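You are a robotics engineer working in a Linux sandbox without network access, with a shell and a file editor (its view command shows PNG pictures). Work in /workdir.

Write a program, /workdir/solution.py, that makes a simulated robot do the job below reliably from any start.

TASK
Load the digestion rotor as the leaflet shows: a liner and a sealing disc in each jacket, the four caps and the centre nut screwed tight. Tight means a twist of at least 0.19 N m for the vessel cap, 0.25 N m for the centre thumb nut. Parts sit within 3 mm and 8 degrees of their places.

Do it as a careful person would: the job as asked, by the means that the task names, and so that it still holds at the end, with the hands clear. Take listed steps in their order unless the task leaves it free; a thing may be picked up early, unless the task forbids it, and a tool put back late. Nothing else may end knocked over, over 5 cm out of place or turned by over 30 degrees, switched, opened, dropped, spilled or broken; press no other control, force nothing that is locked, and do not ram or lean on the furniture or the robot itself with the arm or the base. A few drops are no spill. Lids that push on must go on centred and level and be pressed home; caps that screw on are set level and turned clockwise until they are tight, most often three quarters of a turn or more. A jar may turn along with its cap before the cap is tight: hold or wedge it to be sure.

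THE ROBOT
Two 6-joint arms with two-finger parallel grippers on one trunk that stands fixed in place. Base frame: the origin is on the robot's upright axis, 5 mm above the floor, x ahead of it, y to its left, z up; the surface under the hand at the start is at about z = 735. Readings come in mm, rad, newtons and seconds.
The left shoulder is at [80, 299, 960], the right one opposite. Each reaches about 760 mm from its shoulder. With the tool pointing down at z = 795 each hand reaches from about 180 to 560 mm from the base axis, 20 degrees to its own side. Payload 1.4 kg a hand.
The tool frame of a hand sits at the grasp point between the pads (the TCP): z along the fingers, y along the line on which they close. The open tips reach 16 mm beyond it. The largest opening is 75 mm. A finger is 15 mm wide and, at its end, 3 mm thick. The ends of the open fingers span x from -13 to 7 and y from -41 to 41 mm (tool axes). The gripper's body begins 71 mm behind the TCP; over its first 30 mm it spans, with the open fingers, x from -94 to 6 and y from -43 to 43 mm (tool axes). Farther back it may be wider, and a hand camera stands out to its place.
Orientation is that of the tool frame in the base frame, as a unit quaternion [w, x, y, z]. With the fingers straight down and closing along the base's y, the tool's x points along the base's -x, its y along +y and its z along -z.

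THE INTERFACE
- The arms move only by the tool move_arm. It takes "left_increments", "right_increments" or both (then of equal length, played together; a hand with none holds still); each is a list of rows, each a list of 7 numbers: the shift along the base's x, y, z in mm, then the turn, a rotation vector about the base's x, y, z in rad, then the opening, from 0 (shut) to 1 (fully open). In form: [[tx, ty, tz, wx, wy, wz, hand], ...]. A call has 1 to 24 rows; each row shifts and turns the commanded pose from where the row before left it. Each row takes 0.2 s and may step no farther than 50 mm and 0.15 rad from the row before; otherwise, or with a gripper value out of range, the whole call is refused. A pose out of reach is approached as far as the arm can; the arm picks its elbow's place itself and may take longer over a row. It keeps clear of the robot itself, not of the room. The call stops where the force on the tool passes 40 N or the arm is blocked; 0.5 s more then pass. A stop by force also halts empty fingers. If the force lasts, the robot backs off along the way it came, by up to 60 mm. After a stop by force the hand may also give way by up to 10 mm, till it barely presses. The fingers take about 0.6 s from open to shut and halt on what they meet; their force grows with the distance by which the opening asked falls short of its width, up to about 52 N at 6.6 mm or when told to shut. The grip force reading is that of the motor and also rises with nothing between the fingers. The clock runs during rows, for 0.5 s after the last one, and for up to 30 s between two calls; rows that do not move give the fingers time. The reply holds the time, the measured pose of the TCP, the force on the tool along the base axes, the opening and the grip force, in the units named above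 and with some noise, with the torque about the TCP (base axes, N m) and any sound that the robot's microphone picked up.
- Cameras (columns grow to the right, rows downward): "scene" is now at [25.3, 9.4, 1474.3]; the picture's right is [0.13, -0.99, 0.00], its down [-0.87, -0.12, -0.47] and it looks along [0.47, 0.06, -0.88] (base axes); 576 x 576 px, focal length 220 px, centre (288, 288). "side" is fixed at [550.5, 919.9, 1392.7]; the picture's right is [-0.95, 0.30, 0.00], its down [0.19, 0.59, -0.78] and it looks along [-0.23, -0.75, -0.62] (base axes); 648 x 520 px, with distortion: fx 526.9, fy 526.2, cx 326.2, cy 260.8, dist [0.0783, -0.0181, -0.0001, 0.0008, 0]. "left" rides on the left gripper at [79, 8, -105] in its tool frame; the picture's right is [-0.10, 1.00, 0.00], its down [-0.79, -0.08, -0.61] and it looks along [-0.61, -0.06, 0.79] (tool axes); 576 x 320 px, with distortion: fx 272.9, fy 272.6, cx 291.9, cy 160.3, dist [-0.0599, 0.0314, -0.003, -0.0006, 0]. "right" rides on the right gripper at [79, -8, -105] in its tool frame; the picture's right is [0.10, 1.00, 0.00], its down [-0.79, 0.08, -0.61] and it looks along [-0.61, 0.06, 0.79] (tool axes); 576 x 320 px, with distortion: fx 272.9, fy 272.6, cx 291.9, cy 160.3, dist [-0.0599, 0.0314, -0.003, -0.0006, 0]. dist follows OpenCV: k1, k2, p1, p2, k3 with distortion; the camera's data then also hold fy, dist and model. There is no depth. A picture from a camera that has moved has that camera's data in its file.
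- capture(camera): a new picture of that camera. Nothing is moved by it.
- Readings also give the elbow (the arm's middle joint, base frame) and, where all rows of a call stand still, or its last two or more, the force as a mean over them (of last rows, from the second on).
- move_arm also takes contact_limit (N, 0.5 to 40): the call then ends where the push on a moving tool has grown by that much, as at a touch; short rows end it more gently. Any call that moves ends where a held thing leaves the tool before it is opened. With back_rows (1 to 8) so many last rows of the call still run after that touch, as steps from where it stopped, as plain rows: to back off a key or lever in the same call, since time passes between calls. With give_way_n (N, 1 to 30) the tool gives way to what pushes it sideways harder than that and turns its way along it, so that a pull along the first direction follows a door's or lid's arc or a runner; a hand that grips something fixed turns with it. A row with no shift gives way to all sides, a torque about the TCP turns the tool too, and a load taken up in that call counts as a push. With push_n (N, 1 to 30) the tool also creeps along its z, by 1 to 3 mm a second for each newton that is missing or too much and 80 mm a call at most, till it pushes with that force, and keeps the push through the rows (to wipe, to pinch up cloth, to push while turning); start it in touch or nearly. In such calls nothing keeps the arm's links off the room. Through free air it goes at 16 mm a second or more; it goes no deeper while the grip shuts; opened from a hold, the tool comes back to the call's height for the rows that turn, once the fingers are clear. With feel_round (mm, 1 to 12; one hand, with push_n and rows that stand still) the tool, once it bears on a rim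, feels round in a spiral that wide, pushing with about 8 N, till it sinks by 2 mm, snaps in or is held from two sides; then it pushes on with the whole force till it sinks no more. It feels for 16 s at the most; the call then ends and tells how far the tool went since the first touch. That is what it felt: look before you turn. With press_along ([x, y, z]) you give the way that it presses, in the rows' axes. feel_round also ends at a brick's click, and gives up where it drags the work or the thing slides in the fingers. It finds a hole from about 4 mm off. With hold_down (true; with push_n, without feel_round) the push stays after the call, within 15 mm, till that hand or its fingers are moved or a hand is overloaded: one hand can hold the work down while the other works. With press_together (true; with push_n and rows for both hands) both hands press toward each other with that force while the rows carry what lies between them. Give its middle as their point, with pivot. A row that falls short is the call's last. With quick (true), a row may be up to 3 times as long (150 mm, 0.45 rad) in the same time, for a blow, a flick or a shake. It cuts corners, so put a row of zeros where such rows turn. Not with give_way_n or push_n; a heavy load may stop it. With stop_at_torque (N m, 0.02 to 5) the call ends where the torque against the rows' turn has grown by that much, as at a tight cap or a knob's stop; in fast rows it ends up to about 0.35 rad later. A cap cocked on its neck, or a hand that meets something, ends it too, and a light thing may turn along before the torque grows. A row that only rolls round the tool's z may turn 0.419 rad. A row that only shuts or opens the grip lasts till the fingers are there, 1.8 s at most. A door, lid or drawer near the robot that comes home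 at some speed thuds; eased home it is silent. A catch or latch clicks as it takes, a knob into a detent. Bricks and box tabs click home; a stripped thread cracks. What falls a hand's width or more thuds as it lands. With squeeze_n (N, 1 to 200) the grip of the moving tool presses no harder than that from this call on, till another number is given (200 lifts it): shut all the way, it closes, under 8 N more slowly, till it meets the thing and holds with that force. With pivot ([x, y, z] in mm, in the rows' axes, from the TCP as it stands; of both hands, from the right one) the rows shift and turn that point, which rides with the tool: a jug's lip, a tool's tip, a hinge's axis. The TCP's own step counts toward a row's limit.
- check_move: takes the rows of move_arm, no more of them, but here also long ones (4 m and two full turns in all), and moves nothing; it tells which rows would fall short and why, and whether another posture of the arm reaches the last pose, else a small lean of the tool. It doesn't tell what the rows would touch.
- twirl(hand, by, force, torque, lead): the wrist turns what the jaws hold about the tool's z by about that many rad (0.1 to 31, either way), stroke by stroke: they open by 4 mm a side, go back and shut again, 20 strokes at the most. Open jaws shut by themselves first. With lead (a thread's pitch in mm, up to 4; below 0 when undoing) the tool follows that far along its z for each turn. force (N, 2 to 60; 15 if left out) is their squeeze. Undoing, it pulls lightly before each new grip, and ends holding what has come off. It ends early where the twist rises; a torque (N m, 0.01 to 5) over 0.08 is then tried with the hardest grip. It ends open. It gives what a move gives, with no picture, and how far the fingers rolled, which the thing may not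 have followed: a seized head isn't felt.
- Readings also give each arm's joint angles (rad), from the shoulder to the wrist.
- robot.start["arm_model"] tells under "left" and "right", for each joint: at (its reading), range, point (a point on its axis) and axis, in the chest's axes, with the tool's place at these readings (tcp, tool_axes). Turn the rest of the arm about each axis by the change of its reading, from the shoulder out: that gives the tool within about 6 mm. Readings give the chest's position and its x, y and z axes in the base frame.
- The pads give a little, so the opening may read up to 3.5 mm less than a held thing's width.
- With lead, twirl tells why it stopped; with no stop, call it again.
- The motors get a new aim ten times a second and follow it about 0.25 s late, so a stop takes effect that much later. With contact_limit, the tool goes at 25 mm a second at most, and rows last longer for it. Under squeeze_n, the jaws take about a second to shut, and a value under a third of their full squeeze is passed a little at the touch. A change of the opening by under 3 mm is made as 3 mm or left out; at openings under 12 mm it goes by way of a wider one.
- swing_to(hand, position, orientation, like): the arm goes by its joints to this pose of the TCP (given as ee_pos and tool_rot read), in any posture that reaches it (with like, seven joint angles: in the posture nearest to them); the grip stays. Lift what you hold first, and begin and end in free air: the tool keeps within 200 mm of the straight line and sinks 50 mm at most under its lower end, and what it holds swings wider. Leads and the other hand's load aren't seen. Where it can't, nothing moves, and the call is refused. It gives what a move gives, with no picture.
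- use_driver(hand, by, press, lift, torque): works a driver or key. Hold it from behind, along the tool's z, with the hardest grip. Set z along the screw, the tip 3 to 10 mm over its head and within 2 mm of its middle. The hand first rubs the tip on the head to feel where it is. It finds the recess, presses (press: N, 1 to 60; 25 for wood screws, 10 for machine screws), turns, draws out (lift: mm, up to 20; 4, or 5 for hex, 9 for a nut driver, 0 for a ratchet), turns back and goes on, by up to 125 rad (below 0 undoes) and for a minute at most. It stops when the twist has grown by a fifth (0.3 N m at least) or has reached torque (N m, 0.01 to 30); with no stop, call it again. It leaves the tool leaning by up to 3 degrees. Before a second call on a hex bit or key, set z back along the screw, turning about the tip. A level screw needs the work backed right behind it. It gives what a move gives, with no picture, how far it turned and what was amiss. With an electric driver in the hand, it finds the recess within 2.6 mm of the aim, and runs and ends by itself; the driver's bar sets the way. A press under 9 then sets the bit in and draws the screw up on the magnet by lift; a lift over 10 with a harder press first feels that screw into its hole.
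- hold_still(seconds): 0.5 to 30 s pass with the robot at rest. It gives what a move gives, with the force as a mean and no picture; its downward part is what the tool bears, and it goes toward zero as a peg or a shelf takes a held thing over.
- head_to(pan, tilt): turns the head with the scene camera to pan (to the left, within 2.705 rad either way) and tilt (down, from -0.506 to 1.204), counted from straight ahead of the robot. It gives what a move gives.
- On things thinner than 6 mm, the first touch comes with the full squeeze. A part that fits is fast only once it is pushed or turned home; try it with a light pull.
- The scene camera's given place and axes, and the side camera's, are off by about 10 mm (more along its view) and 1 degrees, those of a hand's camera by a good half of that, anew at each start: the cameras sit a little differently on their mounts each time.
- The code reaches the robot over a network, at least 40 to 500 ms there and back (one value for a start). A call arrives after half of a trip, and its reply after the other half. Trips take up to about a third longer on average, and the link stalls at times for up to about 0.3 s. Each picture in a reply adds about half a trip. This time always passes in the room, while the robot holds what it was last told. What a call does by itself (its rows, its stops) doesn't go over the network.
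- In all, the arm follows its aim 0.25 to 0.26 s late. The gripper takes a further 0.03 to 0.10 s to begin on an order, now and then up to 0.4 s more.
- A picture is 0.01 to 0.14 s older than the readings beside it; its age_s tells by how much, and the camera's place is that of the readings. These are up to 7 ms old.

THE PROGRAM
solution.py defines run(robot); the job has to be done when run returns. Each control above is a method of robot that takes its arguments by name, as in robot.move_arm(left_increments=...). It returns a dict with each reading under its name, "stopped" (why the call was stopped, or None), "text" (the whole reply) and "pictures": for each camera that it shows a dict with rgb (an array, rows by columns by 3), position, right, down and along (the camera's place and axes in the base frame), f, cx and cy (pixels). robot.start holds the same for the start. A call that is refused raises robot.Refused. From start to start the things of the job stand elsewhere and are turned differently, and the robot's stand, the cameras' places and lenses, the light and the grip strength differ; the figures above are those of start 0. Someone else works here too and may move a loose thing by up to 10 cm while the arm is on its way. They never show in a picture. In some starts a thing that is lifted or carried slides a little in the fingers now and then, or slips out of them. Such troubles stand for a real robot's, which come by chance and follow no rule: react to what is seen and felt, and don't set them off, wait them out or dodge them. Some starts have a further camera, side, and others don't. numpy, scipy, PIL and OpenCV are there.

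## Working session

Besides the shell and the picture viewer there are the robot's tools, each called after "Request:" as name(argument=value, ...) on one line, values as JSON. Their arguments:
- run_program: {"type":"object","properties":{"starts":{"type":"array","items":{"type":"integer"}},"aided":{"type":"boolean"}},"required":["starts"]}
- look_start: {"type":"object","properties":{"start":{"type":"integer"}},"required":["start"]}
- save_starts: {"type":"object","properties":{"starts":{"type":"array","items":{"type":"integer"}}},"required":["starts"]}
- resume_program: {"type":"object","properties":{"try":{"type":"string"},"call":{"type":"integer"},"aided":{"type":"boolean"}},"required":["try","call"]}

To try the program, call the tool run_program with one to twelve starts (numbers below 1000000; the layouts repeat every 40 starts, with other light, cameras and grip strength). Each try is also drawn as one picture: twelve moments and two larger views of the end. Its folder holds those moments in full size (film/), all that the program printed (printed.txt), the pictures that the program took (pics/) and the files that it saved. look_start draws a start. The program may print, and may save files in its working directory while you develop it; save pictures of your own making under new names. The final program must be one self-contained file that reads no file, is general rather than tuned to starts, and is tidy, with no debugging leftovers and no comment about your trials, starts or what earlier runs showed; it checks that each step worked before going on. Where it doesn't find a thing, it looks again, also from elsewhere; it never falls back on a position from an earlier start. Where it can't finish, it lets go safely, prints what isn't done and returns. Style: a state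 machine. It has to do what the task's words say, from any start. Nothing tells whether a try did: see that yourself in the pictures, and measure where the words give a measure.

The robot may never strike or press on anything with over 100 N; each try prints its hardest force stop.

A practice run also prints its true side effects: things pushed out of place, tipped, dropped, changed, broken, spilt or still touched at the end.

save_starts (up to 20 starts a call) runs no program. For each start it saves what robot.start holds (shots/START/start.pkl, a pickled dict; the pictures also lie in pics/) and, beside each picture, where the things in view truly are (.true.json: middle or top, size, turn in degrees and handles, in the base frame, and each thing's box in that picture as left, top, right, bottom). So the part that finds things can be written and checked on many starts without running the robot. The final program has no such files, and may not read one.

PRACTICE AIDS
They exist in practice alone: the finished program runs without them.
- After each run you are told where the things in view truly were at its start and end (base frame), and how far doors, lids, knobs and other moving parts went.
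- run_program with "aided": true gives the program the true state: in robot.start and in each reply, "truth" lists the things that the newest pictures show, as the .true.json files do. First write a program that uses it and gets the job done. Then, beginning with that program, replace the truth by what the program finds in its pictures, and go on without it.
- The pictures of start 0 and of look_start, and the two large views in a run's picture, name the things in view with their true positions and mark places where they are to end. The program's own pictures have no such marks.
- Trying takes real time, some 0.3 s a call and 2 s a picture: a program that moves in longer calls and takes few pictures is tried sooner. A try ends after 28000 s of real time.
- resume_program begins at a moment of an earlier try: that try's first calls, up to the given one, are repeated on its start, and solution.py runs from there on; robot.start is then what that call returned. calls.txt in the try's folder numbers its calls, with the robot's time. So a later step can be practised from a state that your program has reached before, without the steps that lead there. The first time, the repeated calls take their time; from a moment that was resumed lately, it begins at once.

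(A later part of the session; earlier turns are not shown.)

```bash
cd /workdir; mkdir -p v; cat > tools_sum.py <<'E'
import pickle, json, glob, numpy as np
for s in range(40):
    d=pickle.load(open(f'shots/{s}/start.pkl','rb'))
    th={}
    for f in glob.glob(f'shots/{s}/pics/*.true.json'):
        for t in json.load(open(f))['things']:
            th[(t['name'],tuple(t['centre']))]=t
    print(s, list(d['pictures']), d['left_ee_pos'], d['right_ee_pos'], d['head pan, tilt'], d['chest position'], d['pictures']['scene']['f'], d['pictures']['left']['f'],d['pictures']['left']['rgb'].shape)
    names=sorted(set(k[0] for k in th))
    for n in names:
        print('    ',n,[ (int(k[1][0]),int(k[1][1])) for k in th if k[0]==n], set((tuple(t['size']),tuple(t['foot_top_z'])) for k,t in th.items() if k[0]==n))
E
python3 tools_sum.py | cut -c1-220 | head -150
```

```text
0 ['scene', 'right', 'left', 'side'] [331.5, 280.4, 1007.7] [324.7, -84.5, 962.1] [0.131, 1.077] [0.1, 0.2, 959.9] 219.5 272.9 (320, 576, 3)
     pressure jacket [(410, 337), (598, 395), (445, 482), (678, 99)] {((38.0, 40.0, 80.0), (735.0, 815.0))}
     rotor shield [(426, -161)] {((152.0, 152.0, 24.0), (735.0, 759.0))}
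     sample liner [(451, 263), (316, 394), (371, 492), (255, 209)] {((34.0, 34.0, 72.0), (735.0, 807.0))}
     sealing disc [(207, -15), (370, 199), (605, 32), (298, 8)] {((33.0, 33.0, 18.0), (735.0, 753.0))}
     vessel cap [(255, -85), (465, -337), (584, -360)] {((49.0, 49.0, 38.0), (735.0, 773.0))}
1 ['scene', 'right', 'left', 'side'] [294.2, 408.1, 965.2] [296.2, -261.4, 965.7] [-0.106, 1.134] [-0.1, -0.1, 960.1] 227.6 272.9 (320, 576, 3)
     pressure jacket [(275, 287), (318, 359), (343, 191), (642, 273)] {((38.0, 40.0, 80.0), (739.0, 819.0))}
     rotor shield [(681, -283)] {((152.0, 152.0, 24.0), (739.0, 763.0))}
     sample liner [(421, 180), (390, 69), (528, 417), (327, 12)] {((34.0, 34.0, 72.0), (739.0, 812.0))}
     sealing disc [(308, 71), (601, -15), (293, -212), (227, -207)] {((33.0, 33.0, 18.0), (739.0, 757.0))}
     vessel cap [(362, -268), (559, -471), (244, -432)] {((49.0, 49.0, 38.0), (739.0, 777.0))}
2 ['scene', 'right', 'left', 'side'] [292.0, 418.9, 970.3] [325.9, -221.6, 972.1] [-0.087, 1.047] [-0.1, 0.1, 960.0] 229.7 272.9 (320, 576, 3)
     pressure jacket [(280, 105), (403, 100), (410, 297), (702, 322)] {((38.0, 40.0, 80.0), (746.0, 826.0))}
     rotor shield [(566, -275)] {((152.0, 152.0, 24.0), (746.0, 770.0))}
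     sample liner [(342, 86), (489, 213), (432, 390), (646, -77)] {((34.0, 34.0, 72.0), (746.0, 818.0))}
     sealing disc [(352, 174), (359, -18), (301, -265), (321, -348)] {((33.0, 33.0, 18.0), (746.0, 764.0))}
     vessel cap [(310, -106), (600, -470), (400, -425)] {((49.0, 49.0, 38.0), (746.0, 784.0))}
3 ['scene', 'right', 'left', 'side'] [295.8, 260.7, 1026.0] [292.9, -405.6, 992.4] [0.248, 1.004] [-0.0, 0.0, 960.0] 221.7 272.9 (320, 576, 3)
     pressure jacket [(383, 478), (438, 280), (333, 409), (371, 270)] {((38.0, 40.0, 80.0), (747.0, 827.0))}
     rotor shield [(509, -54)] {((152.0, 152.0, 24.0), (747.0, 771.0))}
     sample liner [(584, 286), (291, 330), (378, 593), (415, 363)] {((34.0, 34.0, 72.0), (747.0, 819.0))}
     sealing disc [(237, 412), (295, 85), (365, -26), (336, 175)] {((33.0, 33.0, 18.0), (747.0, 765.0))}
     vessel cap [(712, 10), (717, -153), (641, -271)] {((49.0, 49.0, 38.0), (747.0, 785.0))}
4 ['scene', 'right', 'left', 'side'] [270.1, 452.4, 1001.0] [255.5, -97.0, 1019.1] [0.04, 1.079] [-0.1, -0.1, 960.1] 244.7 272.9 (320, 576, 3)
     pressure jacket [(303, 433), (416, 413), (273, 238), (619, 225)] {((38.0, 40.0, 80.0), (743.0, 823.0))}
     rotor shield [(513, -255)] {((152.0, 152.0, 24.0), (743.0, 767.0))}
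     sample liner [(522, 442), (342, 265), (299, 334), (609, 63)] {((34.0, 34.0, 72.0), (743.0, 815.0))}
     sealing disc [(458, 168), (399, 226), (385, -189), (267, -294)] {((33.0, 33.0, 18.0), (743.0, 761.0))}
     vessel cap [(539, -409), (300, -162), (428, -457)] {((49.0, 49.0, 38.0), (743.0, 781.0))}
5 ['scene', 'right', 'left', 'side'] [286.2, 428.1, 955.3] [287.3, -169.4, 988.4] [0.066, 1.173] [-0.0, -0.1, 960.0] 252.5 272.9 (320, 576, 3)
     pressure jacket [(292, 35), (379, 322), (407, 506), (517, 460)] {((38.0, 40.0, 80.0), (730.0, 810.0))}
     rotor shield [(488, -180)] {((152.0, 152.0, 24.0), (730.0, 754.0))}
     sample liner [(206, 245), (337, 388), (539, 268), (307, 280)] {((34.0, 34.0, 72.0), (730.0, 802.0))}
     sealing disc [(258, -149), (556, 119), (350, -201), (286, 136)] {((33.0, 33.0, 18.0), (730.0, 748.0))}
     vessel cap [(321, -273), (495, -382), (654, -10)] {((49.0, 49.0, 38.0), (730.0, 768.0))}
6 ['scene', 'right', 'left', 'side'] [312.7, 243.9, 1023.5] [271.9, -41.5, 959.9] [-0.108, 1.084] [-0.2, -0.1, 959.9] 258.7 272.9 (320, 576, 3)
     pressure jacket [(318, 331), (415, 316), (605, 125), (491, 328)] {((38.0, 40.0, 80.0), (733.0, 813.0))}
     rotor shield [(535, -362)] {((152.0, 152.0, 24.0), (733.0, 757.0))}
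     sample liner [(459, 244), (312, 417), (617, 209), (242, 152)] {((34.0, 34.0, 72.0), (733.0, 805.0))}
     sealing disc [(323, 172), (311, -37), (304, 269), (284, 27)] {((33.0, 33.0, 18.0), (733.0, 751.0))}
     vessel cap [(367, -312), (357, -560), (627, -88)] {((49.0, 49.0, 38.0), (733.0, 771.0))}
7 ['scene', 'right', 'left', 'side'] [306.8, 132.1, 968.7] [348.9, -190.8, 967.8] [-0.049, 1.086] [0.0, -0.1, 959.9] 287.2 272.9 (320, 576, 3)
     pressure jacket [(576, 156), (272, -12), (408, 449), (227, 255)] {((38.0, 40.0, 80.0), (741.0, 821.0))}
     rotor shield [(359, -287)] {((152.0, 152.0, 24.0), (741.0, 765.0))}
     sample liner [(318, 425), (555, 356), (553, 12), (408, 149)] {((34.0, 34.0, 72.0), (741.0, 813.0))}
     sealing disc [(243, 116), (293, 338), (230, -174), (312, 119)] {((33.0, 33.0, 18.0), (741.0, 759.0))}
     vessel cap [(451, -459), (351, -509), (616, -76)] {((49.0, 49.0, 38.0), (741.0, 779.0))}
8 ['scene', 'right', 'left', 'side'] [277.9, 443.8, 993.8] [307.2, -130.5, 963.9] [-0.063, 0.958] [-0.1, 0.2, 960.0] 218.6 272.9 (320, 576, 3)
     pressure jacket [(347, 135), (559, 176), (543, 415), (534, 341)] {((38.0, 40.0, 80.0), (737.0, 817.0))}
     rotor shield [(744, -241)] {((152.0, 152.0, 24.0), (737.0, 761.0))}
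     sample liner [(652, 400), (471, 354), (493, 209), (558, 94)] {((34.0, 34.0, 72.0), (737.0, 810.0))}
     sealing disc [(461, 112), (370, -38), (718, -20), (370, 226)] {((33.0, 33.0, 18.0), (737.0, 755.0))}
     vessel cap [(560, -341), (541, -552), (396, -335)] {((49.0, 49.0, 38.0), (737.0, 775.0))}
9 ['scene', 'right', 'left', 'side'] [303.7, 143.0, 960.8] [298.2, -151.6, 1016.8] [0.003, 1.108] [-0.0, 0.1, 959.9] 266.3 272.9 (320, 576, 3)
     pressure jacket [(268, -118), (246, 313), (390, 363), (583, 358)] {((38.0, 40.0, 80.0), (735.0, 815.0))}
     rotor shield [(630, -178)] {((152.0, 152.0, 24.0), (735.0, 759.0))}
     sample liner [(427, 164), (593, 450), (578, 152), (338, 185)] {((34.0, 34.0, 72.0), (735.0, 807.0))}
     sealing disc [(272, 146), (259, -197), (195, -20), (270, -261)] {((33.0, 33.0, 18.0), (735.0, 753.0))}
     vessel cap [(381, -171), (474, -408), (560, -28)] {((49.0, 49.0, 38.0), (735.0, 773.0))}
10 ['scene', 'right', 'left', 'side'] [294.2, 154.7, 1027.1] [282.8, -426.4, 958.1] [0.023, 0.965] [-0.1, -0.1, 960.0] 217.6 272.9 (320, 576, 3)
     pressure jacket [(581, 488), (501, 395), (303, 396), (558, 48)] {((38.0, 40.0, 80.0), (735.0, 815.0))}
     rotor shield [(364, -150)] {((152.0, 152.0, 24.0), (735.0, 759.0))}
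     sample liner [(633, 302), (620, 180), (430, 289), (442, 463)] {((34.0, 34.0, 72.0), (735.0, 807.0))}
     sealing disc [(235, -53), (256, 20), (263, 124), (218, -157)] {((33.0, 33.0, 18.0), (735.0, 753.0))}
     vessel cap [(239, -365), (505, -356), (569, -88)] {((49.0, 49.0, 38.0), (735.0, 773.0))}
11 ['scene', 'right', 'left', 'side'] [292.9, 416.2, 997.6] [302.4, -253.5, 975.7] [0.012, 0.916] [0.1, 0.1, 960.0] 251.3 272.9 (320, 576, 3)
     pressure jacket [(365, 91), (568, 305), (544, 118), (473, 366)] {((38.0, 40.0, 80.0), (750.0, 830.0))}
     rotor shield [(497, -235)] {((152.0, 152.0, 24.0), (750.0, 774.0))}
     sample liner [(470, 210), (730, 55), (577, 403), (541, 235)] {((34.0, 34.0, 72.0), (750.0, 822.0))}
     sealing disc [(468, 146), (753, 197), (336, -169), (478, 280)] {((33.0, 33.0, 18.0), (750.0, 768.0))}
     vessel cap [(655, -285), (541, -523), (740, -210)] {((49.0, 49.0, 38.0), (750.0, 788.0))}
12 ['scene', 'right', 'left', 'side'] [303.2, 137.9, 965.4] [313.3, -113.8, 965.8] [0.056, 1.056] [0.0, -0.1, 959.9] 225.9 272.9 (320, 576, 3)
     pressure jacket [(350, 49), (337, 241), (304, 410), (435, 602)] {((38.0, 40.0, 80.0), (738.0, 818.0))}
     rotor shield [(550, -103)] {((152.0, 152.0, 24.0), (738.0, 762.0))}
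     sample liner [(435, 294), (431, 397), (240, 305), (592, 287)] {((34.0, 34.0, 72.0), (738.0, 810.0))}
     sealing disc [(325, 135), (242, 183), (294, -32), (267, 44)] {((33.0, 33.0, 18.0), (738.0, 756.0))}
     vessel cap [(402, -165), (474, -426), (592, -230)] {((49.0, 49.0, 38.0), (738.0, 776.0))}
13 ['scene', 'right', 'left', 'side'] [307.8, 250.0, 1029.3] [303.3, -391.4, 963.9] [0.262, 1.11] [0.0, 0.1, 960.1] 254.1 272.9 (320, 576, 3)
     pressure jacket [(364, 425), (246, 96), (509, 562), (260, 493)] {((38.0, 40.0, 80.0), (740.0, 820.0))}
     rotor shield [(496, -112)] {((152.0, 152.0, 24.0), (740.0, 764.0))}
     sample liner [(356, 620), (572, 352), (318, 335), (245, 410)] {((34.0, 34.0, 72.0), (740.0, 812.0))}
     sealing disc [(227, 212), (397, 252), (317, 235), (248, -13)] {((33.0, 33.0, 18.0), (740.0, 758.0))}
     vessel cap [(695, -267), (349, -40), (484, -311)] {((49.0, 49.0, 38.0), (740.0, 778.0))}
14 ['scene', 'right', 'left', 'side'] [272.0, 198.0, 1032.1] [269.9, -51.1, 994.9] [0.243, 1.044] [0.1, 0.1, 960.0] 262.1 272.9 (320, 576, 3)
     pressure jacket [(586, 198), (264, 122), (189, 465), (380, 313)] {((38.0, 40.0, 80.0), (748.0, 828.0))}
     rotor shield [(465, -51)] {((152.0, 152.0, 24.0), (748.0, 772.0))}
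     sample liner [(508, 561), (286, 560), (327, 489), (521, 476)] {((34.0, 34.0, 72.0), (748.0, 820.0))}
     sealing disc [(322, 391), (227, 200), (222, 285), (563, 263)] {((33.0, 33.0, 18.0), (748.0, 766.0))}
     vessel cap [(482, -213), (708, -129), (348, -130)] {((49.0, 49.0, 38.0), (748.0, 786.0))}
15 ['scene', 'right', 'left', 'side'] [279.5, 281.9, 1023.7] [304.0, -388.7, 965.9] [0.267, 1.077] [0.3, -0.2, 960.1] 232.3 272.9 (320, 576, 3)
     pressure jacket [(415, 484), (373, 249), (636, 397), (383, 345)] {((38.0, 40.0, 80.0), (742.0, 822.0))}
     rotor shield [(532, -122)] {((152.0, 152.0, 24.0), (742.0, 766.0))}
     sample liner [(524, 536), (335, 563), (666, 114), (637, 201)] {((34.0, 34.0, 72.0), (742.0, 814.0))}
     sealing disc [(279, 155), (366, 410), (366, 118), (439, 217)] {((33.0, 33.0, 18.0), (742.0, 760.0))}
     vessel cap [(557, -306), (399, -154), (674, -22)] {((49.0, 49.0, 38.0), (742.0, 780.0))}
16 ['scene', 'right', 'left', 'side'] [292.8, 412.0, 958.0] [338.1, -203.1, 960.8] [-0.093, 1.11] [0.1, 0.1, 960.0] 256.6 272.9 (320, 576, 3)
     pressure jacket [(281, 147), (464, 223), (357, 137), (507, 388)] {((38.0, 40.0, 80.0), (734.0, 814.0))}
     rotor shield [(536, -354)] {((152.0, 152.0, 24.0), (734.0, 758.0))}
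     sample liner [(605, 11), (275, 229), (429, 108), (654, 224)] {((34.0, 34.0, 72.0), (734.0, 806.0))}
     sealing disc [(283, 29), (485, 293), (215, -154), (355, -188)] {((33.0, 33.0, 18.0), (734.0, 752.0))}
     vessel cap [(352, -411), (237, -349), (406, -555)] {((49.0, 49.0, 38.0), (734.0, 772.0))}
17 ['scene', 'right', 'left', 'side'] [295.2, 267.2, 961.0] [273.1, -32.5, 993.5] [0.225, 1.098] [0.0, -0.0, 960.0] 215.5 272.9 (320, 576, 3)
     pressure jacket [(228, 206), (200, 332), (379, 600), (278, 625)] {((38.0, 40.0, 80.0), (734.0, 814.0))}
     rotor shield [(484, -79)] {((152.0, 152.0, 24.0), (734.0, 758.0))}
     sample liner [(503, 506), (542, 399), (205, 430), (274, 402)] {((34.0, 34.0, 72.0), (730.0, 770.0)), ((34.0, 34.0, 72.0), (734.0, 806.0))}
     sealing disc [(218, 491), (300, 38), (275, 130), (181, 271)] {((33.0, 33.0, 18.0), (734.0, 752.0))}
     vessel cap [(334, -103), (380, -368), (497, -242)] {((49.0, 49.0, 38.0), (734.0, 772.0))}
18 ['scene', 'right', 'left', 'side'] [355.1, 176.3, 959.4] [269.4, -67.5, 999.7] [0.141, 1.059] [-0.0, -0.0, 959.9] 295.0 272.9 (320, 576, 3)
     pressure jacket [(459, 264), (392, 373), (563, 582), (436, 499)] {((38.0, 40.0, 80.0), (732.0, 812.0))}
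     rotor shield [(471, -87)] {((152.0, 152.0, 24.0), (732.0, 756.0))}
     sample liner [(291, 494), (627, -4), (373, 510), (240, 283)] {((34.0, 34.0, 72.0), (732.0, 804.0))}
     sealing disc [(355, 250), (275, -99), (457, 320), (261, 130)] {((33.0, 33.0, 18.0), (732.0, 750.0))}
     vessel cap [(304, -271), (411, -388), (297, -187)] {((49.0, 49.0, 38.0), (732.0, 770.0))}
19 ['scene', 'right', 'left', 'side'] [321.4, 231.1, 1023.0] [283.4, -425.7, 973.6] [0.117, 0.918] [-0.1, -0.1, 960.0] 227.6 272.9 (320, 576, 3)
     pressure jacket [(312, 369), (229, 417), (316, 269), (449, 588)] {((38.0, 40.0, 80.0), (750.0, 830.0))}
     rotor shield [(337, -243)] {((152.0, 152.0, 24.0), (750.0, 774.0))}
     sample liner [(590, 396), (410, 508), (527, 577), (370, 402)] {((34.0, 34.0, 72.0), (750.0, 822.0))}
     sealing disc [(249, 237), (264, 42), (404, -51), (582, 222)] {((33.0, 33.0, 18.0), (750.0, 768.0))}
     vessel cap [(621, 75), (334, 22), (444, -370)] {((49.0, 49.0, 38.0), (750.0, 788.0))}
20 ['scene', 'right', 'left', 'side'] [257.6, 468.1, 960.3] [306.4, -137.8, 960.7] [-0.028, 1.089] [0.0, 0.1, 960.0] 241.8 272.9 (320, 576, 3)
     pressure jacket [(365, 304), (423, 373), (465, 285), (290, 326)] {((38.0, 40.0, 80.0), (734.0, 814.0))}
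     rotor shield [(470, -213)] {((152.0, 152.0, 24.0), (734.0, 758.0))}
     sample liner [(649, 207), (683, 408), (350, 235), (508, 488)] {((34.0, 34.0, 72.0), (734.0, 806.0))}
     sealing disc [(670, 315), (326, 91), (335, 13), (342, -121)] {((33.0, 33.0, 18.0), (734.0, 752.0))}
     vessel cap [(287, -286), (606, -165), (249, -395)] {((49.0, 49.0, 38.0), (734.0, 772.0))}
21 ['scene', 'right', 'left', 'side'] [265.1, 64.4, 966.4] [268.2, -195.5, 1029.3] [0.08, 1.087] [-0.0, 0.0, 960.0] 238.5 272.9 (320, 576, 3)
     pressure jacket [(302, 213), (534, 404), (268, 141), (276, 308)] {((38.0, 40.0, 80.0), (740.0, 820.0))}
     rotor shield [(405, -220)] {((152.0, 152.0, 24.0), (740.0, 764.0))}
     sample liner [(375, 240), (372, 146), (563, 28), (289, 421)] {((34.0, 34.0, 72.0), (740.0, 812.0))}
     sealing disc [(183, -153), (242, 35), (516, -115), (243, 224)] {((33.0, 33.0, 18.0), (740.0, 758.0))}
     vessel cap [(562, -350), (261, -235), (551, -208)] {((49.0, 49.0, 38.0), (740.0, 778.0))}
22 ['scene', 'right', 'left', 'side'] [297.5, 401.4, 966.3] [316.4, -239.8, 969.2] [-0.073, 1.023] [-0.1, 0.1, 960.0] 286.1 272.9 (320, 576, 3)
     pressure jacket [(335, 69), (450, 199), (637, 135), (482, 429)] {((38.0, 40.0, 80.0), (742.0, 822.0))}
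     rotor shield [(476, -286)] {((152.0, 152.0, 24.0), (742.0, 766.0))}
     sample liner [(387, 225), (631, -54), (468, 291), (306, 193)] {((34.0, 34.0, 72.0), (742.0, 814.0))}
     sealing disc [(447, 101), (367, 125), (313, -20), (217, -294)] {((33.0, 33.0, 18.0), (742.0, 760.0))}
     vessel cap [(244, -472), (275, -239), (582, -112)] {((49.0, 49.0, 38.0), (742.0, 780.0))}
23 ['scene', 'right', 'left', 'side'] [182.0, 525.5, 970.8] [273.2, -27.3, 972.1] [0.251, 0.911] [-0.0, 0.1, 959.8] 240.8 272.9 (320, 576, 3)
     pressure jacket [(440, 579), (649, 574), (445, 496), (552, 642)] {((38.0, 40.0, 80.0), (746.0, 826.0))}
     rotor shield [(502, -57)] {((152.0, 152.0, 24.0), (746.0, 770.0))}
     sample liner [(478, 329), (657, 388), (298, 320), (511, 560)] {((34.0, 34.0, 72.0), (746.0, 818.0))}
     sealing disc [(305, 258), (320, 140), (514, 393), (647, 264)] {((33.0, 33.0, 18.0), (746.0, 764.0))}
     vessel cap [(537, -213), (609, -289), (661, -53)] {((49.0, 49.0, 38.0), (746.0, 784.0))}
24 ['scene', 'right', 'left', 'side'] [264.9, 54.6, 977.7] [317.3, -236.0, 1004.7] [-0.075, 1.089] [-0.1, 0.1, 959.9] 264.4 272.9 (320, 576, 3)
     pressure jacket [(288, 11), (362, 288), (232, 173), (428, 181)] {((38.0, 40.0, 80.0), (749.0, 829.0))}
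     rotor shield [(426, -204)] {((152.0, 152.0, 24.0), (749.0, 773.0))}
     sample liner [(572, 424), (299, 187), (417, 354), (580, -10)] {((34.0, 34.0, 72.0), (749.0, 821.0))}
     sealing disc [(252, 278), (592, 84), (284, -70), (211, -254)] {((33.0, 33.0, 18.0), (749.0, 767.0))}
     vessel cap [(417, -465), (661, -227), (652, -90)] {((49.0, 49.0, 38.0), (749.0, 787.0))}Exception ignored on flushing sys.stdout:
BrokenPipeError: [Errno 32] Broken pipe
```

```bash
cd /workdir; python3 -c "
from PIL import Image
for g in range(2):
    W=Image.new('RGB',(4*480,3*400))
    for i in range(12):
        im=Image.open(f'shots/{g*12+i}/pics/000_scene.png').crop((128,150,448,417)).resize((480,400),Image.LANCZOS)
        W.paste(im,((i%4)*480,(i//4)*400))
    W.save(f'v/m{g}.png')
"
```

```text
(no output)
```

View /workdir/v/m0.png

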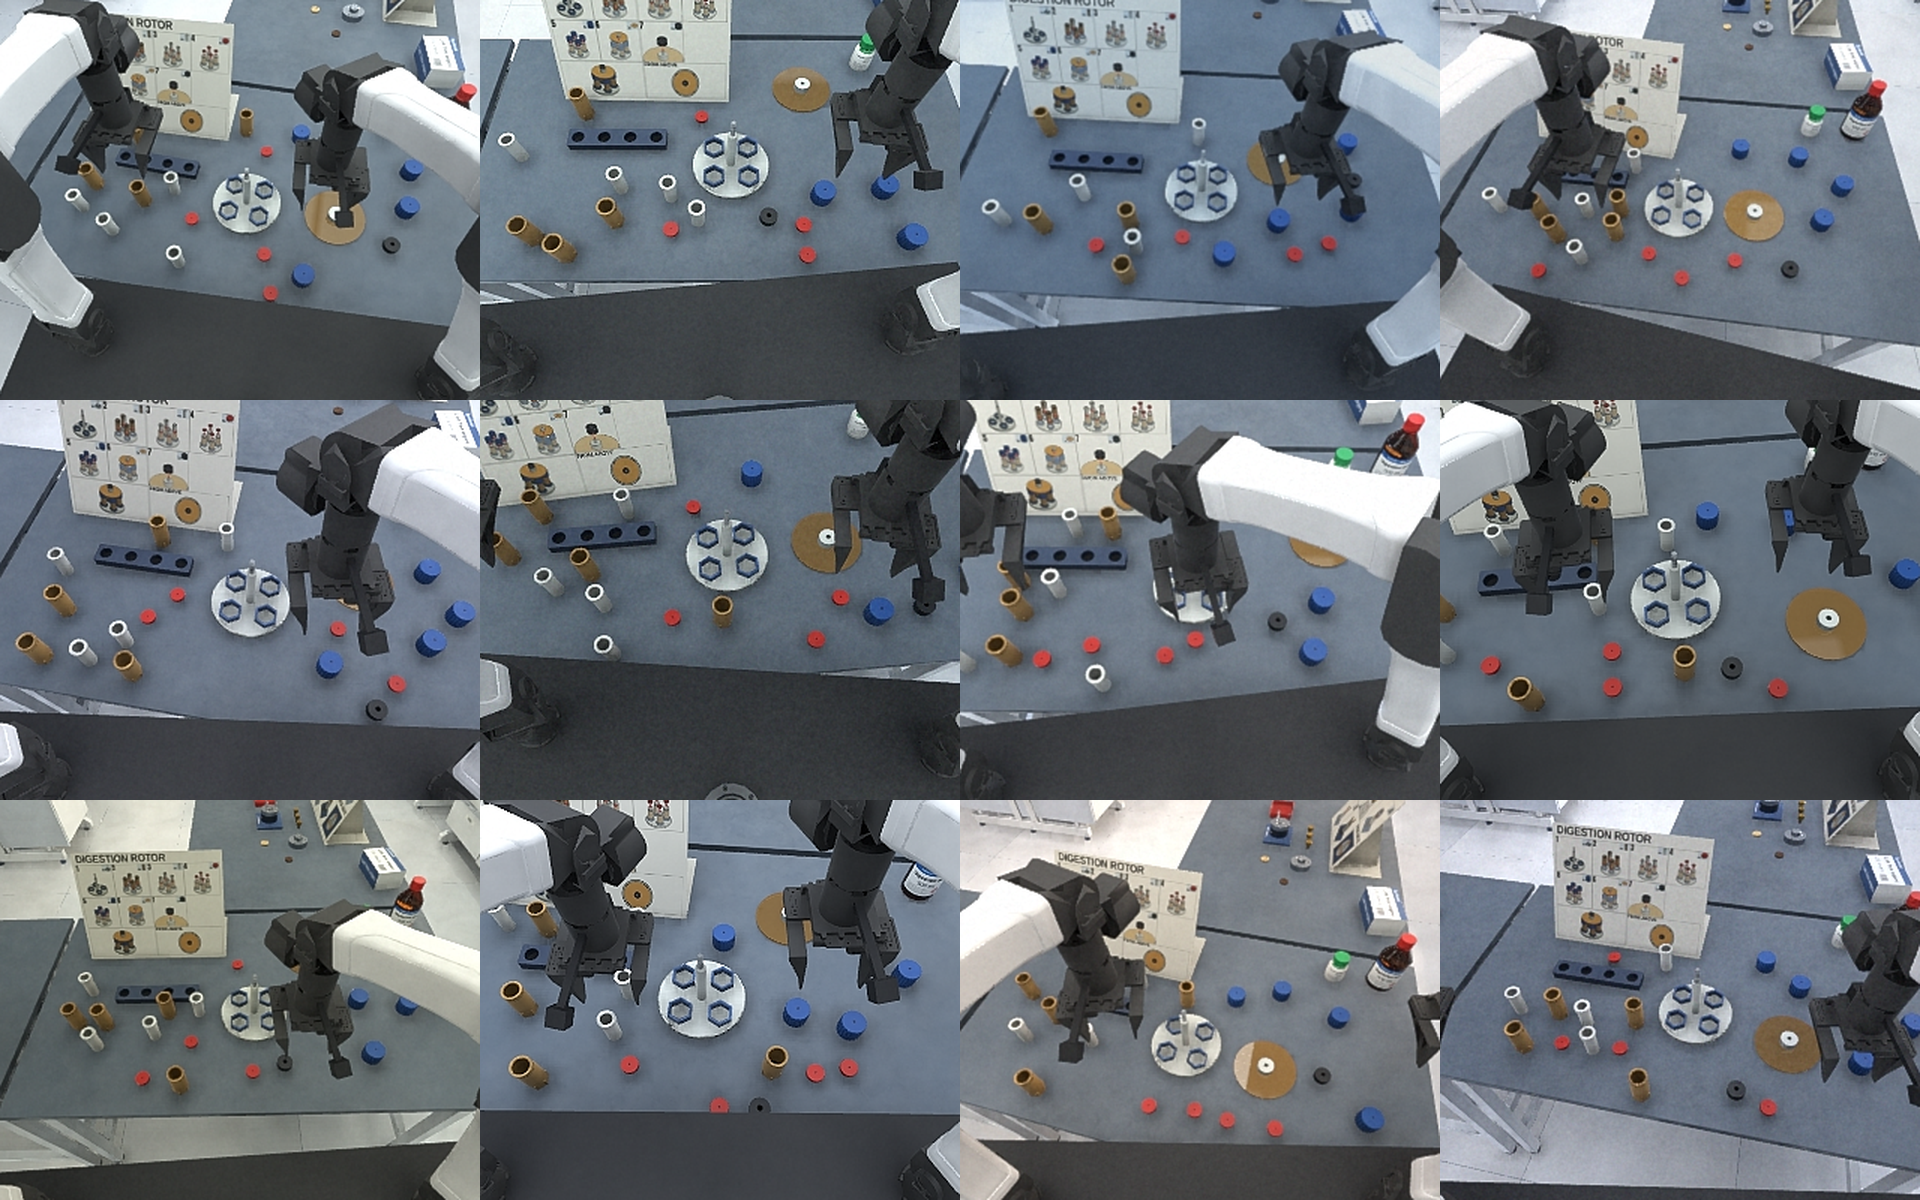

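```bash
cd /workdir; python3 tools_sum.py | cut -c1-200 | tail -90 | sed 's/{((.*//' ; python3 tools_sum.py | grep -c side; grep -o '{"name": "sample liner"[^}]*}' shots/17/pics/000_scene.true.json; python3 - <<'E'
import json,glob
for s in range(40):
    for t in json.load(open(f'shots/{s}/pics/000_scene.true.json'))['things']:
        if t['tilt']!=0: print(s,t)
E
```

```text
25 ['scene', 'right', 'left', 'side'] [248.5, 482.4, 1017.1] [270.0, -69.7, 1018.5] [0.129, 1.086] [0.1, -0.0, 959.9] 299.4 272.9 (320, 576, 3)
     pressure jacket [(473, 180), (522, 251), (401, 231), (491, 474)] 
     rotor shield [(507, -160)] 
     sample liner [(592, 500), (537, 342), (665, 88), (365, -11)] 
     sealing disc [(384, 336), (697, 221), (352, 173), (281, -205)] 
     vessel cap [(349, -130), (684, -143), (429, -285)] 
26 ['scene', 'right', 'left', 'side'] [316.7, 233.8, 997.5] [268.5, -57.3, 965.6] [0.278, 1.066] [0.0, 0.0, 960.1] 236.6 272.9 (320, 576, 3)
     pressure jacket [(273, 366), (579, 539), (397, 325), (615, 401)] 
     rotor shield [(482, -97)] 
     sample liner [(292, 445), (615, 254), (490, 236), (264, 219)] 
     sealing disc [(360, 387), (306, 280), (628, 112), (350, 209)] 
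     vessel cap [(330, -1), (300, -127), (686, -18)] 
27 ['scene', 'right', 'left', 'side'] [297.5, 152.1, 972.4] [317.5, -100.7, 972.6] [-0.016, 1.101] [-0.1, -0.0, 960.2] 254.7 272.9 (320, 576, 3)
     pressure jacket [(440, 419), (365, 204), (202, 247), (348, 292)] 
     rotor shield [(615, -183)] 
     sample liner [(414, 302), (294, 355), (570, -14), (567, 197)] 
     sealing disc [(245, -73), (390, 137), (259, 266), (217, -179)] 
     vessel cap [(451, -323), (319, -281), (551, -353)] 
28 ['scene', 'right', 'left', 'side'] [321.1, 89.3, 958.1] [340.0, -199.7, 956.5] [-0.033, 1.045] [0.0, 0.1, 960.1] 259.2 272.9 (320, 576, 3)
     pressure jacket [(351, -86), (371, 38), (649, 136), (630, 3)] 
     rotor shield [(614, -220)] 
     sample liner [(331, 192), (519, 469), (402, 295), (661, 345)] 
     sealing disc [(264, 200), (652, -69), (496, 202), (382, -249)] 
     vessel cap [(430, -477), (550, -434), (337, -381)] 
29 ['scene', 'right', 'left', 'side'] [252.5, 92.5, 1013.4] [295.3, -154.5, 1003.1] [0.133, 1.042] [0.0, -0.0, 959.8] 267.7 272.9 (320, 576, 3)
     pressure jacket [(318, 310), (284, 1), (337, 389), (325, 499)] 
     rotor shield [(709, -113)] 
     sample liner [(521, 485), (260, 191), (288, 97), (500, -67)] 
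     sealing disc [(369, 201), (238, 397), (430, -124), (342, -247)] 
     vessel cap [(481, -414), (349, -172), (586, -445)] 
30 ['scene', 'right', 'left', 'side'] [307.8, 247.9, 998.8] [303.0, -387.3, 965.4] [0.195, 1.131] [0.1, -0.1, 960.1] 246.5 272.9 (320, 576, 3)
     pressure jacket [(251, 281), (247, 398), (345, 616), (410, 464)] 
     rotor shield [(653, -24)] 
     sample liner [(348, 279), (414, 378), (435, 311), (595, 268)] 
     sealing disc [(282, 39), (485, -3), (316, 350), (377, -153)] 
     vessel cap [(416, -347), (289, -132), (390, -61)] 
31 ['scene', 'right', 'left', 'side'] [293.4, 263.1, 1010.1] [290.6, -411.8, 969.3] [0.22, 0.948] [-0.1, -0.0, 959.9] 240.6 272.9 (320, 576, 3)
     pressure jacket [(340, 593), (270, 256), (238, 439), (559, 433)] 
     rotor shield [(571, -47)] 
     sample liner [(376, 436), (441, 305), (305, 192), (534, 547)] 
     sealing disc [(580, 293), (325, 481), (668, 66), (305, 91)] 
     vessel cap [(367, -191), (619, -327), (552, -224)] 
32 ['scene', 'right', 'left', 'side'] [303.9, 135.0, 956.8] [302.9, -141.1, 1006.8] [-0.11, 1.087] [0.0, 0.1, 960.0] 245.9 272.9 (320, 576, 3)
     pressure jacket [(450, 390), (288, 160), (661, 208), (331, 68)] 
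     rotor shield [(515, -311)] 
     sample liner [(364, 137), (552, 361), (441, 130), (588, -29)] 
     sealing disc [(243, 23), (378, 267), (595, -112), (286, -121)] 
     vessel cap [(396, -524), (508, -460), (199, -224)] 
33 ['scene', 'right', 'left', 'side'] [252.6, 478.8, 995.5] [253.2, -103.1, 1018.3] [0.115, 1.114] [-0.2, 0.1, 960.1] 284.8 272.9 (320, 576, 3)
     pressure jacket [(529, 100), (418, 170), (327, 391), (455, 246)] 
     rotor shield [(522, -216)] 
     sample liner [(526, 317), (659, 311), (538, 433), (353, 13)] 
     sealing disc [(503, 191), (652, -84), (413, 371), (345, 104)] 
     vessel cap [(314, -99), (656, -220), (363, -186)] 
34 ['scene', 'right', 'left', 'side'] [298.7, 400.6, 963.0] [306.1, -249.8, 1012.1] [-0.281, 0.99] [-0.1, 0.1, 959.9] 265.5 272.9 (320, 576, 3)
     pressure jacket [(610, -203), (475, 276), (296, 118), (690, 115)] 
     rotor shield [(524, -561)] 
     sample liner [(545, 229), (405, 297), (356, 208), (348, -106)] 
     sealing disc [(294, 2), (481, 121), (670, -6), (366, 70)] 
     vessel cap [(250, -399), (456, -357), (240, -532)] 
35 ['scene', 'right', 'left', 'side'] [295.1, 405.4, 997.8] [330.0, -216.7, 958.4] [-0.311, 1.182] [0.3, 0.1, 960.0] 216.5 272.9 (320, 576, 3)
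     pressure jacket [(638, 123), (663, -90), (429, 198), (356, 237)] 
     rotor shield [(619, -359)] 
     sample liner [(560, 138), (491, 63), (683, 216), (371, -24)] 
     sealing disc [(346, -107), (622, -208), (411, -261), (350, -426)] 
     vessel cap [(487, -642), (523, -524), (349, -647)] 
36 ['scene', 'right', 'left', 'side'] [282.5, 340.7, 972.7] [269.8, 43.6, 975.3] [0.389, 1.011] [-0.1, 0.1, 960.0] 294.0 272.9 (320, 576, 3)
     pressure jacket [(263, 627), (320, 405), (355, 520), (316, 302)] 
     rotor shield [(543, 6)] 
     sample liner [(606, 389), (596, 463), (564, 718), (225, 461)] 
     sealing disc [(254, 290), (291, 507), (415, 362), (340, 199)] 
     vessel cap [(769, -43), (314, 116), (371, 19)] 
37 ['scene', 'right', 'left', 'side'] [272.6, 34.4, 972.9] [279.5, -182.7, 1022.3] [-0.218, 1.107] [0.2, -0.0, 960.1] 271.6 272.9 (320, 576, 3)
     pressure jacket [(314, 115), (288, 21), (241, 104), (363, 272)] 
     rotor shield [(403, -249)] 
     sample liner [(567, 393), (363, 206), (602, 256), (288, 259)] 
     sealing disc [(253, -192), (238, 201), (276, -116), (197, -190)] 
     vessel cap [(393, -388), (261, -504), (560, -223)] 
38 ['scene', 'right', 'left', 'side'] [176.4, 529.7, 1027.5] [271.7, 23.6, 965.0] [0.262, 1.021] [0.2, -0.2, 960.0] 223.6 272.9 (320, 576, 3)
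     pressure jacket [(611, 620), (413, 396), (403, 464), (331, 632)] 
     rotor shield [(560, 5)] 
     sample liner [(646, 418), (354, 370), (379, 733), (404, 573)] 
     sealing disc [(637, 519), (344, 468), (366, 285), (384, 0)] 
     vessel cap [(605, -149), (402, -116), (737, -186)] 
39 ['scene', 'right', 'left', 'side'] [291.9, 416.6, 992.9] [327.9, -218.9, 956.7] [-0.171, 1.101] [-0.1, -0.1, 960.0] 229.9 272.9 (320, 576, 3)
     pressure jacket [(469, 231), (633, 9), (343, 121), (632, 95)] 
     rotor shield [(503, -362)] 
     sample liner [(480, 137), (399, 235), (513, 332), (624, -133)] 
     sealing disc [(452, 41), (285, 212), (612, -51), (291, -9)] 
     vessel cap [(358, -251), (491, -501), (313, -334)] 
40
{"name": "sample liner", "centre": [503.0, 506.0, 770.0], "size": [34.0, 34.0, 72.0], "yaw": -160.0, "tilt": 0, "foot_top_z": [734.0, 806.0], "box": [190, 227, 199, 237]}
{"name": "sample liner", "centre": [542.0, 399.0, 770.0], "size": [34.0, 34.0, 72.0], "yaw": -146.0, "tilt": 0, "foot_top_z": [734.0, 806.0]}
{"name": "sample liner", "centre": [205.0, 430.0, 750.0], "size": [34.0, 34.0, 72.0], "yaw": 96.0, "tilt": 87, "foot_top_z": [730.0, 770.0], "box": [180, 296, 193, 311]}
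{"name": "sample liner", "centre": [274.0, 402.0, 770.0], "size": [34.0, 34.0, 72.0], "yaw": 159.0, "tilt": 0, "foot_top_z": [734.0, 806.0], "box": [190, 280, 205, 296]}
17 {'name': 'sample liner', 'centre': [205.0, 430.0, 750.0], 'size': [34.0, 34.0, 72.0], 'yaw': 96.0, 'tilt': 87, 'foot_top_z': [730.0, 770.0], 'box': [180, 296, 193, 311]}
```

Request:
look_start(start=17)

```text
time_s: 0.0
left_ee_pos: [295.2, 267.2, 961.0]
left_tool_rot: [0.015, -0.001, 1.0, -0.003]
left_force: [0.4, 0.2, -0.3]
left_wrist_torque: [0.01, -0.01, -0.02]
left_finger_gap: 74.9
left_grip_force: 0.0
left_joint angles: [0.115, 0.01, 0.0, 1.887, 1.216, 1.569, 0.117]
left_elbow: [82.9, 297.0, 1223.9]
right_ee_pos: [273.1, -32.5, 993.5]
right_tool_rot: [0.007, -0.003, 1.0, 0.001]
right_force: [0.0, -0.6, 0.1]
right_wrist_torque: [0.0, -0.04, 0.0]
right_finger_gap: 74.9
right_grip_force: 0.0
right_joint angles: [0.81, 0.38, 0.0, 1.314, 1.436, 1.58, 0.805]
right_elbow: [141.1, -214.0, 1204.9]
chest position: [0.0, -0.0, 960.0]
chest axes: [[1.0, 0.0, 0.0], [0.0, 1.0, 0.0], [0.0, 0.0, 1.0]]
head pan, tilt: [0.225, 1.098]
pictures: runs/003_start17/pics/000_scene.png, runs/003_start17/pics/000_right.png, runs/003_start17/pics/000_left.png, runs/003_start17/pics/000_side.png
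```

```bash
cd /workdir; python3 -c "
from PIL import Image
a=Image.open('shots/17/pics/000_scene.png').crop((138,180,438,400)).resize((1200,880),Image.LANCZOS)
b=Image.open('shots/17/pics/000_side.png')
W=Image.new('RGB',(1850,880)); W.paste(a,(0,0)); W.paste(b,(1200,0)); W.save('v/a.png')
W=Image.new('RGB',(4*480,3*400))
for i,s in enumerate([13,14,19,21,23,27,32,34,35,36,37,38]):
    im=Image.open(f'shots/{s}/pics/000_scene.png').crop((108,130,468,430)).resize((480,400),Image.LANCZOS)
    W.paste(im,((i%4)*480,(i//4)*400))
W.save(f'v/m1.png')
"
```

```text
(no output)
```

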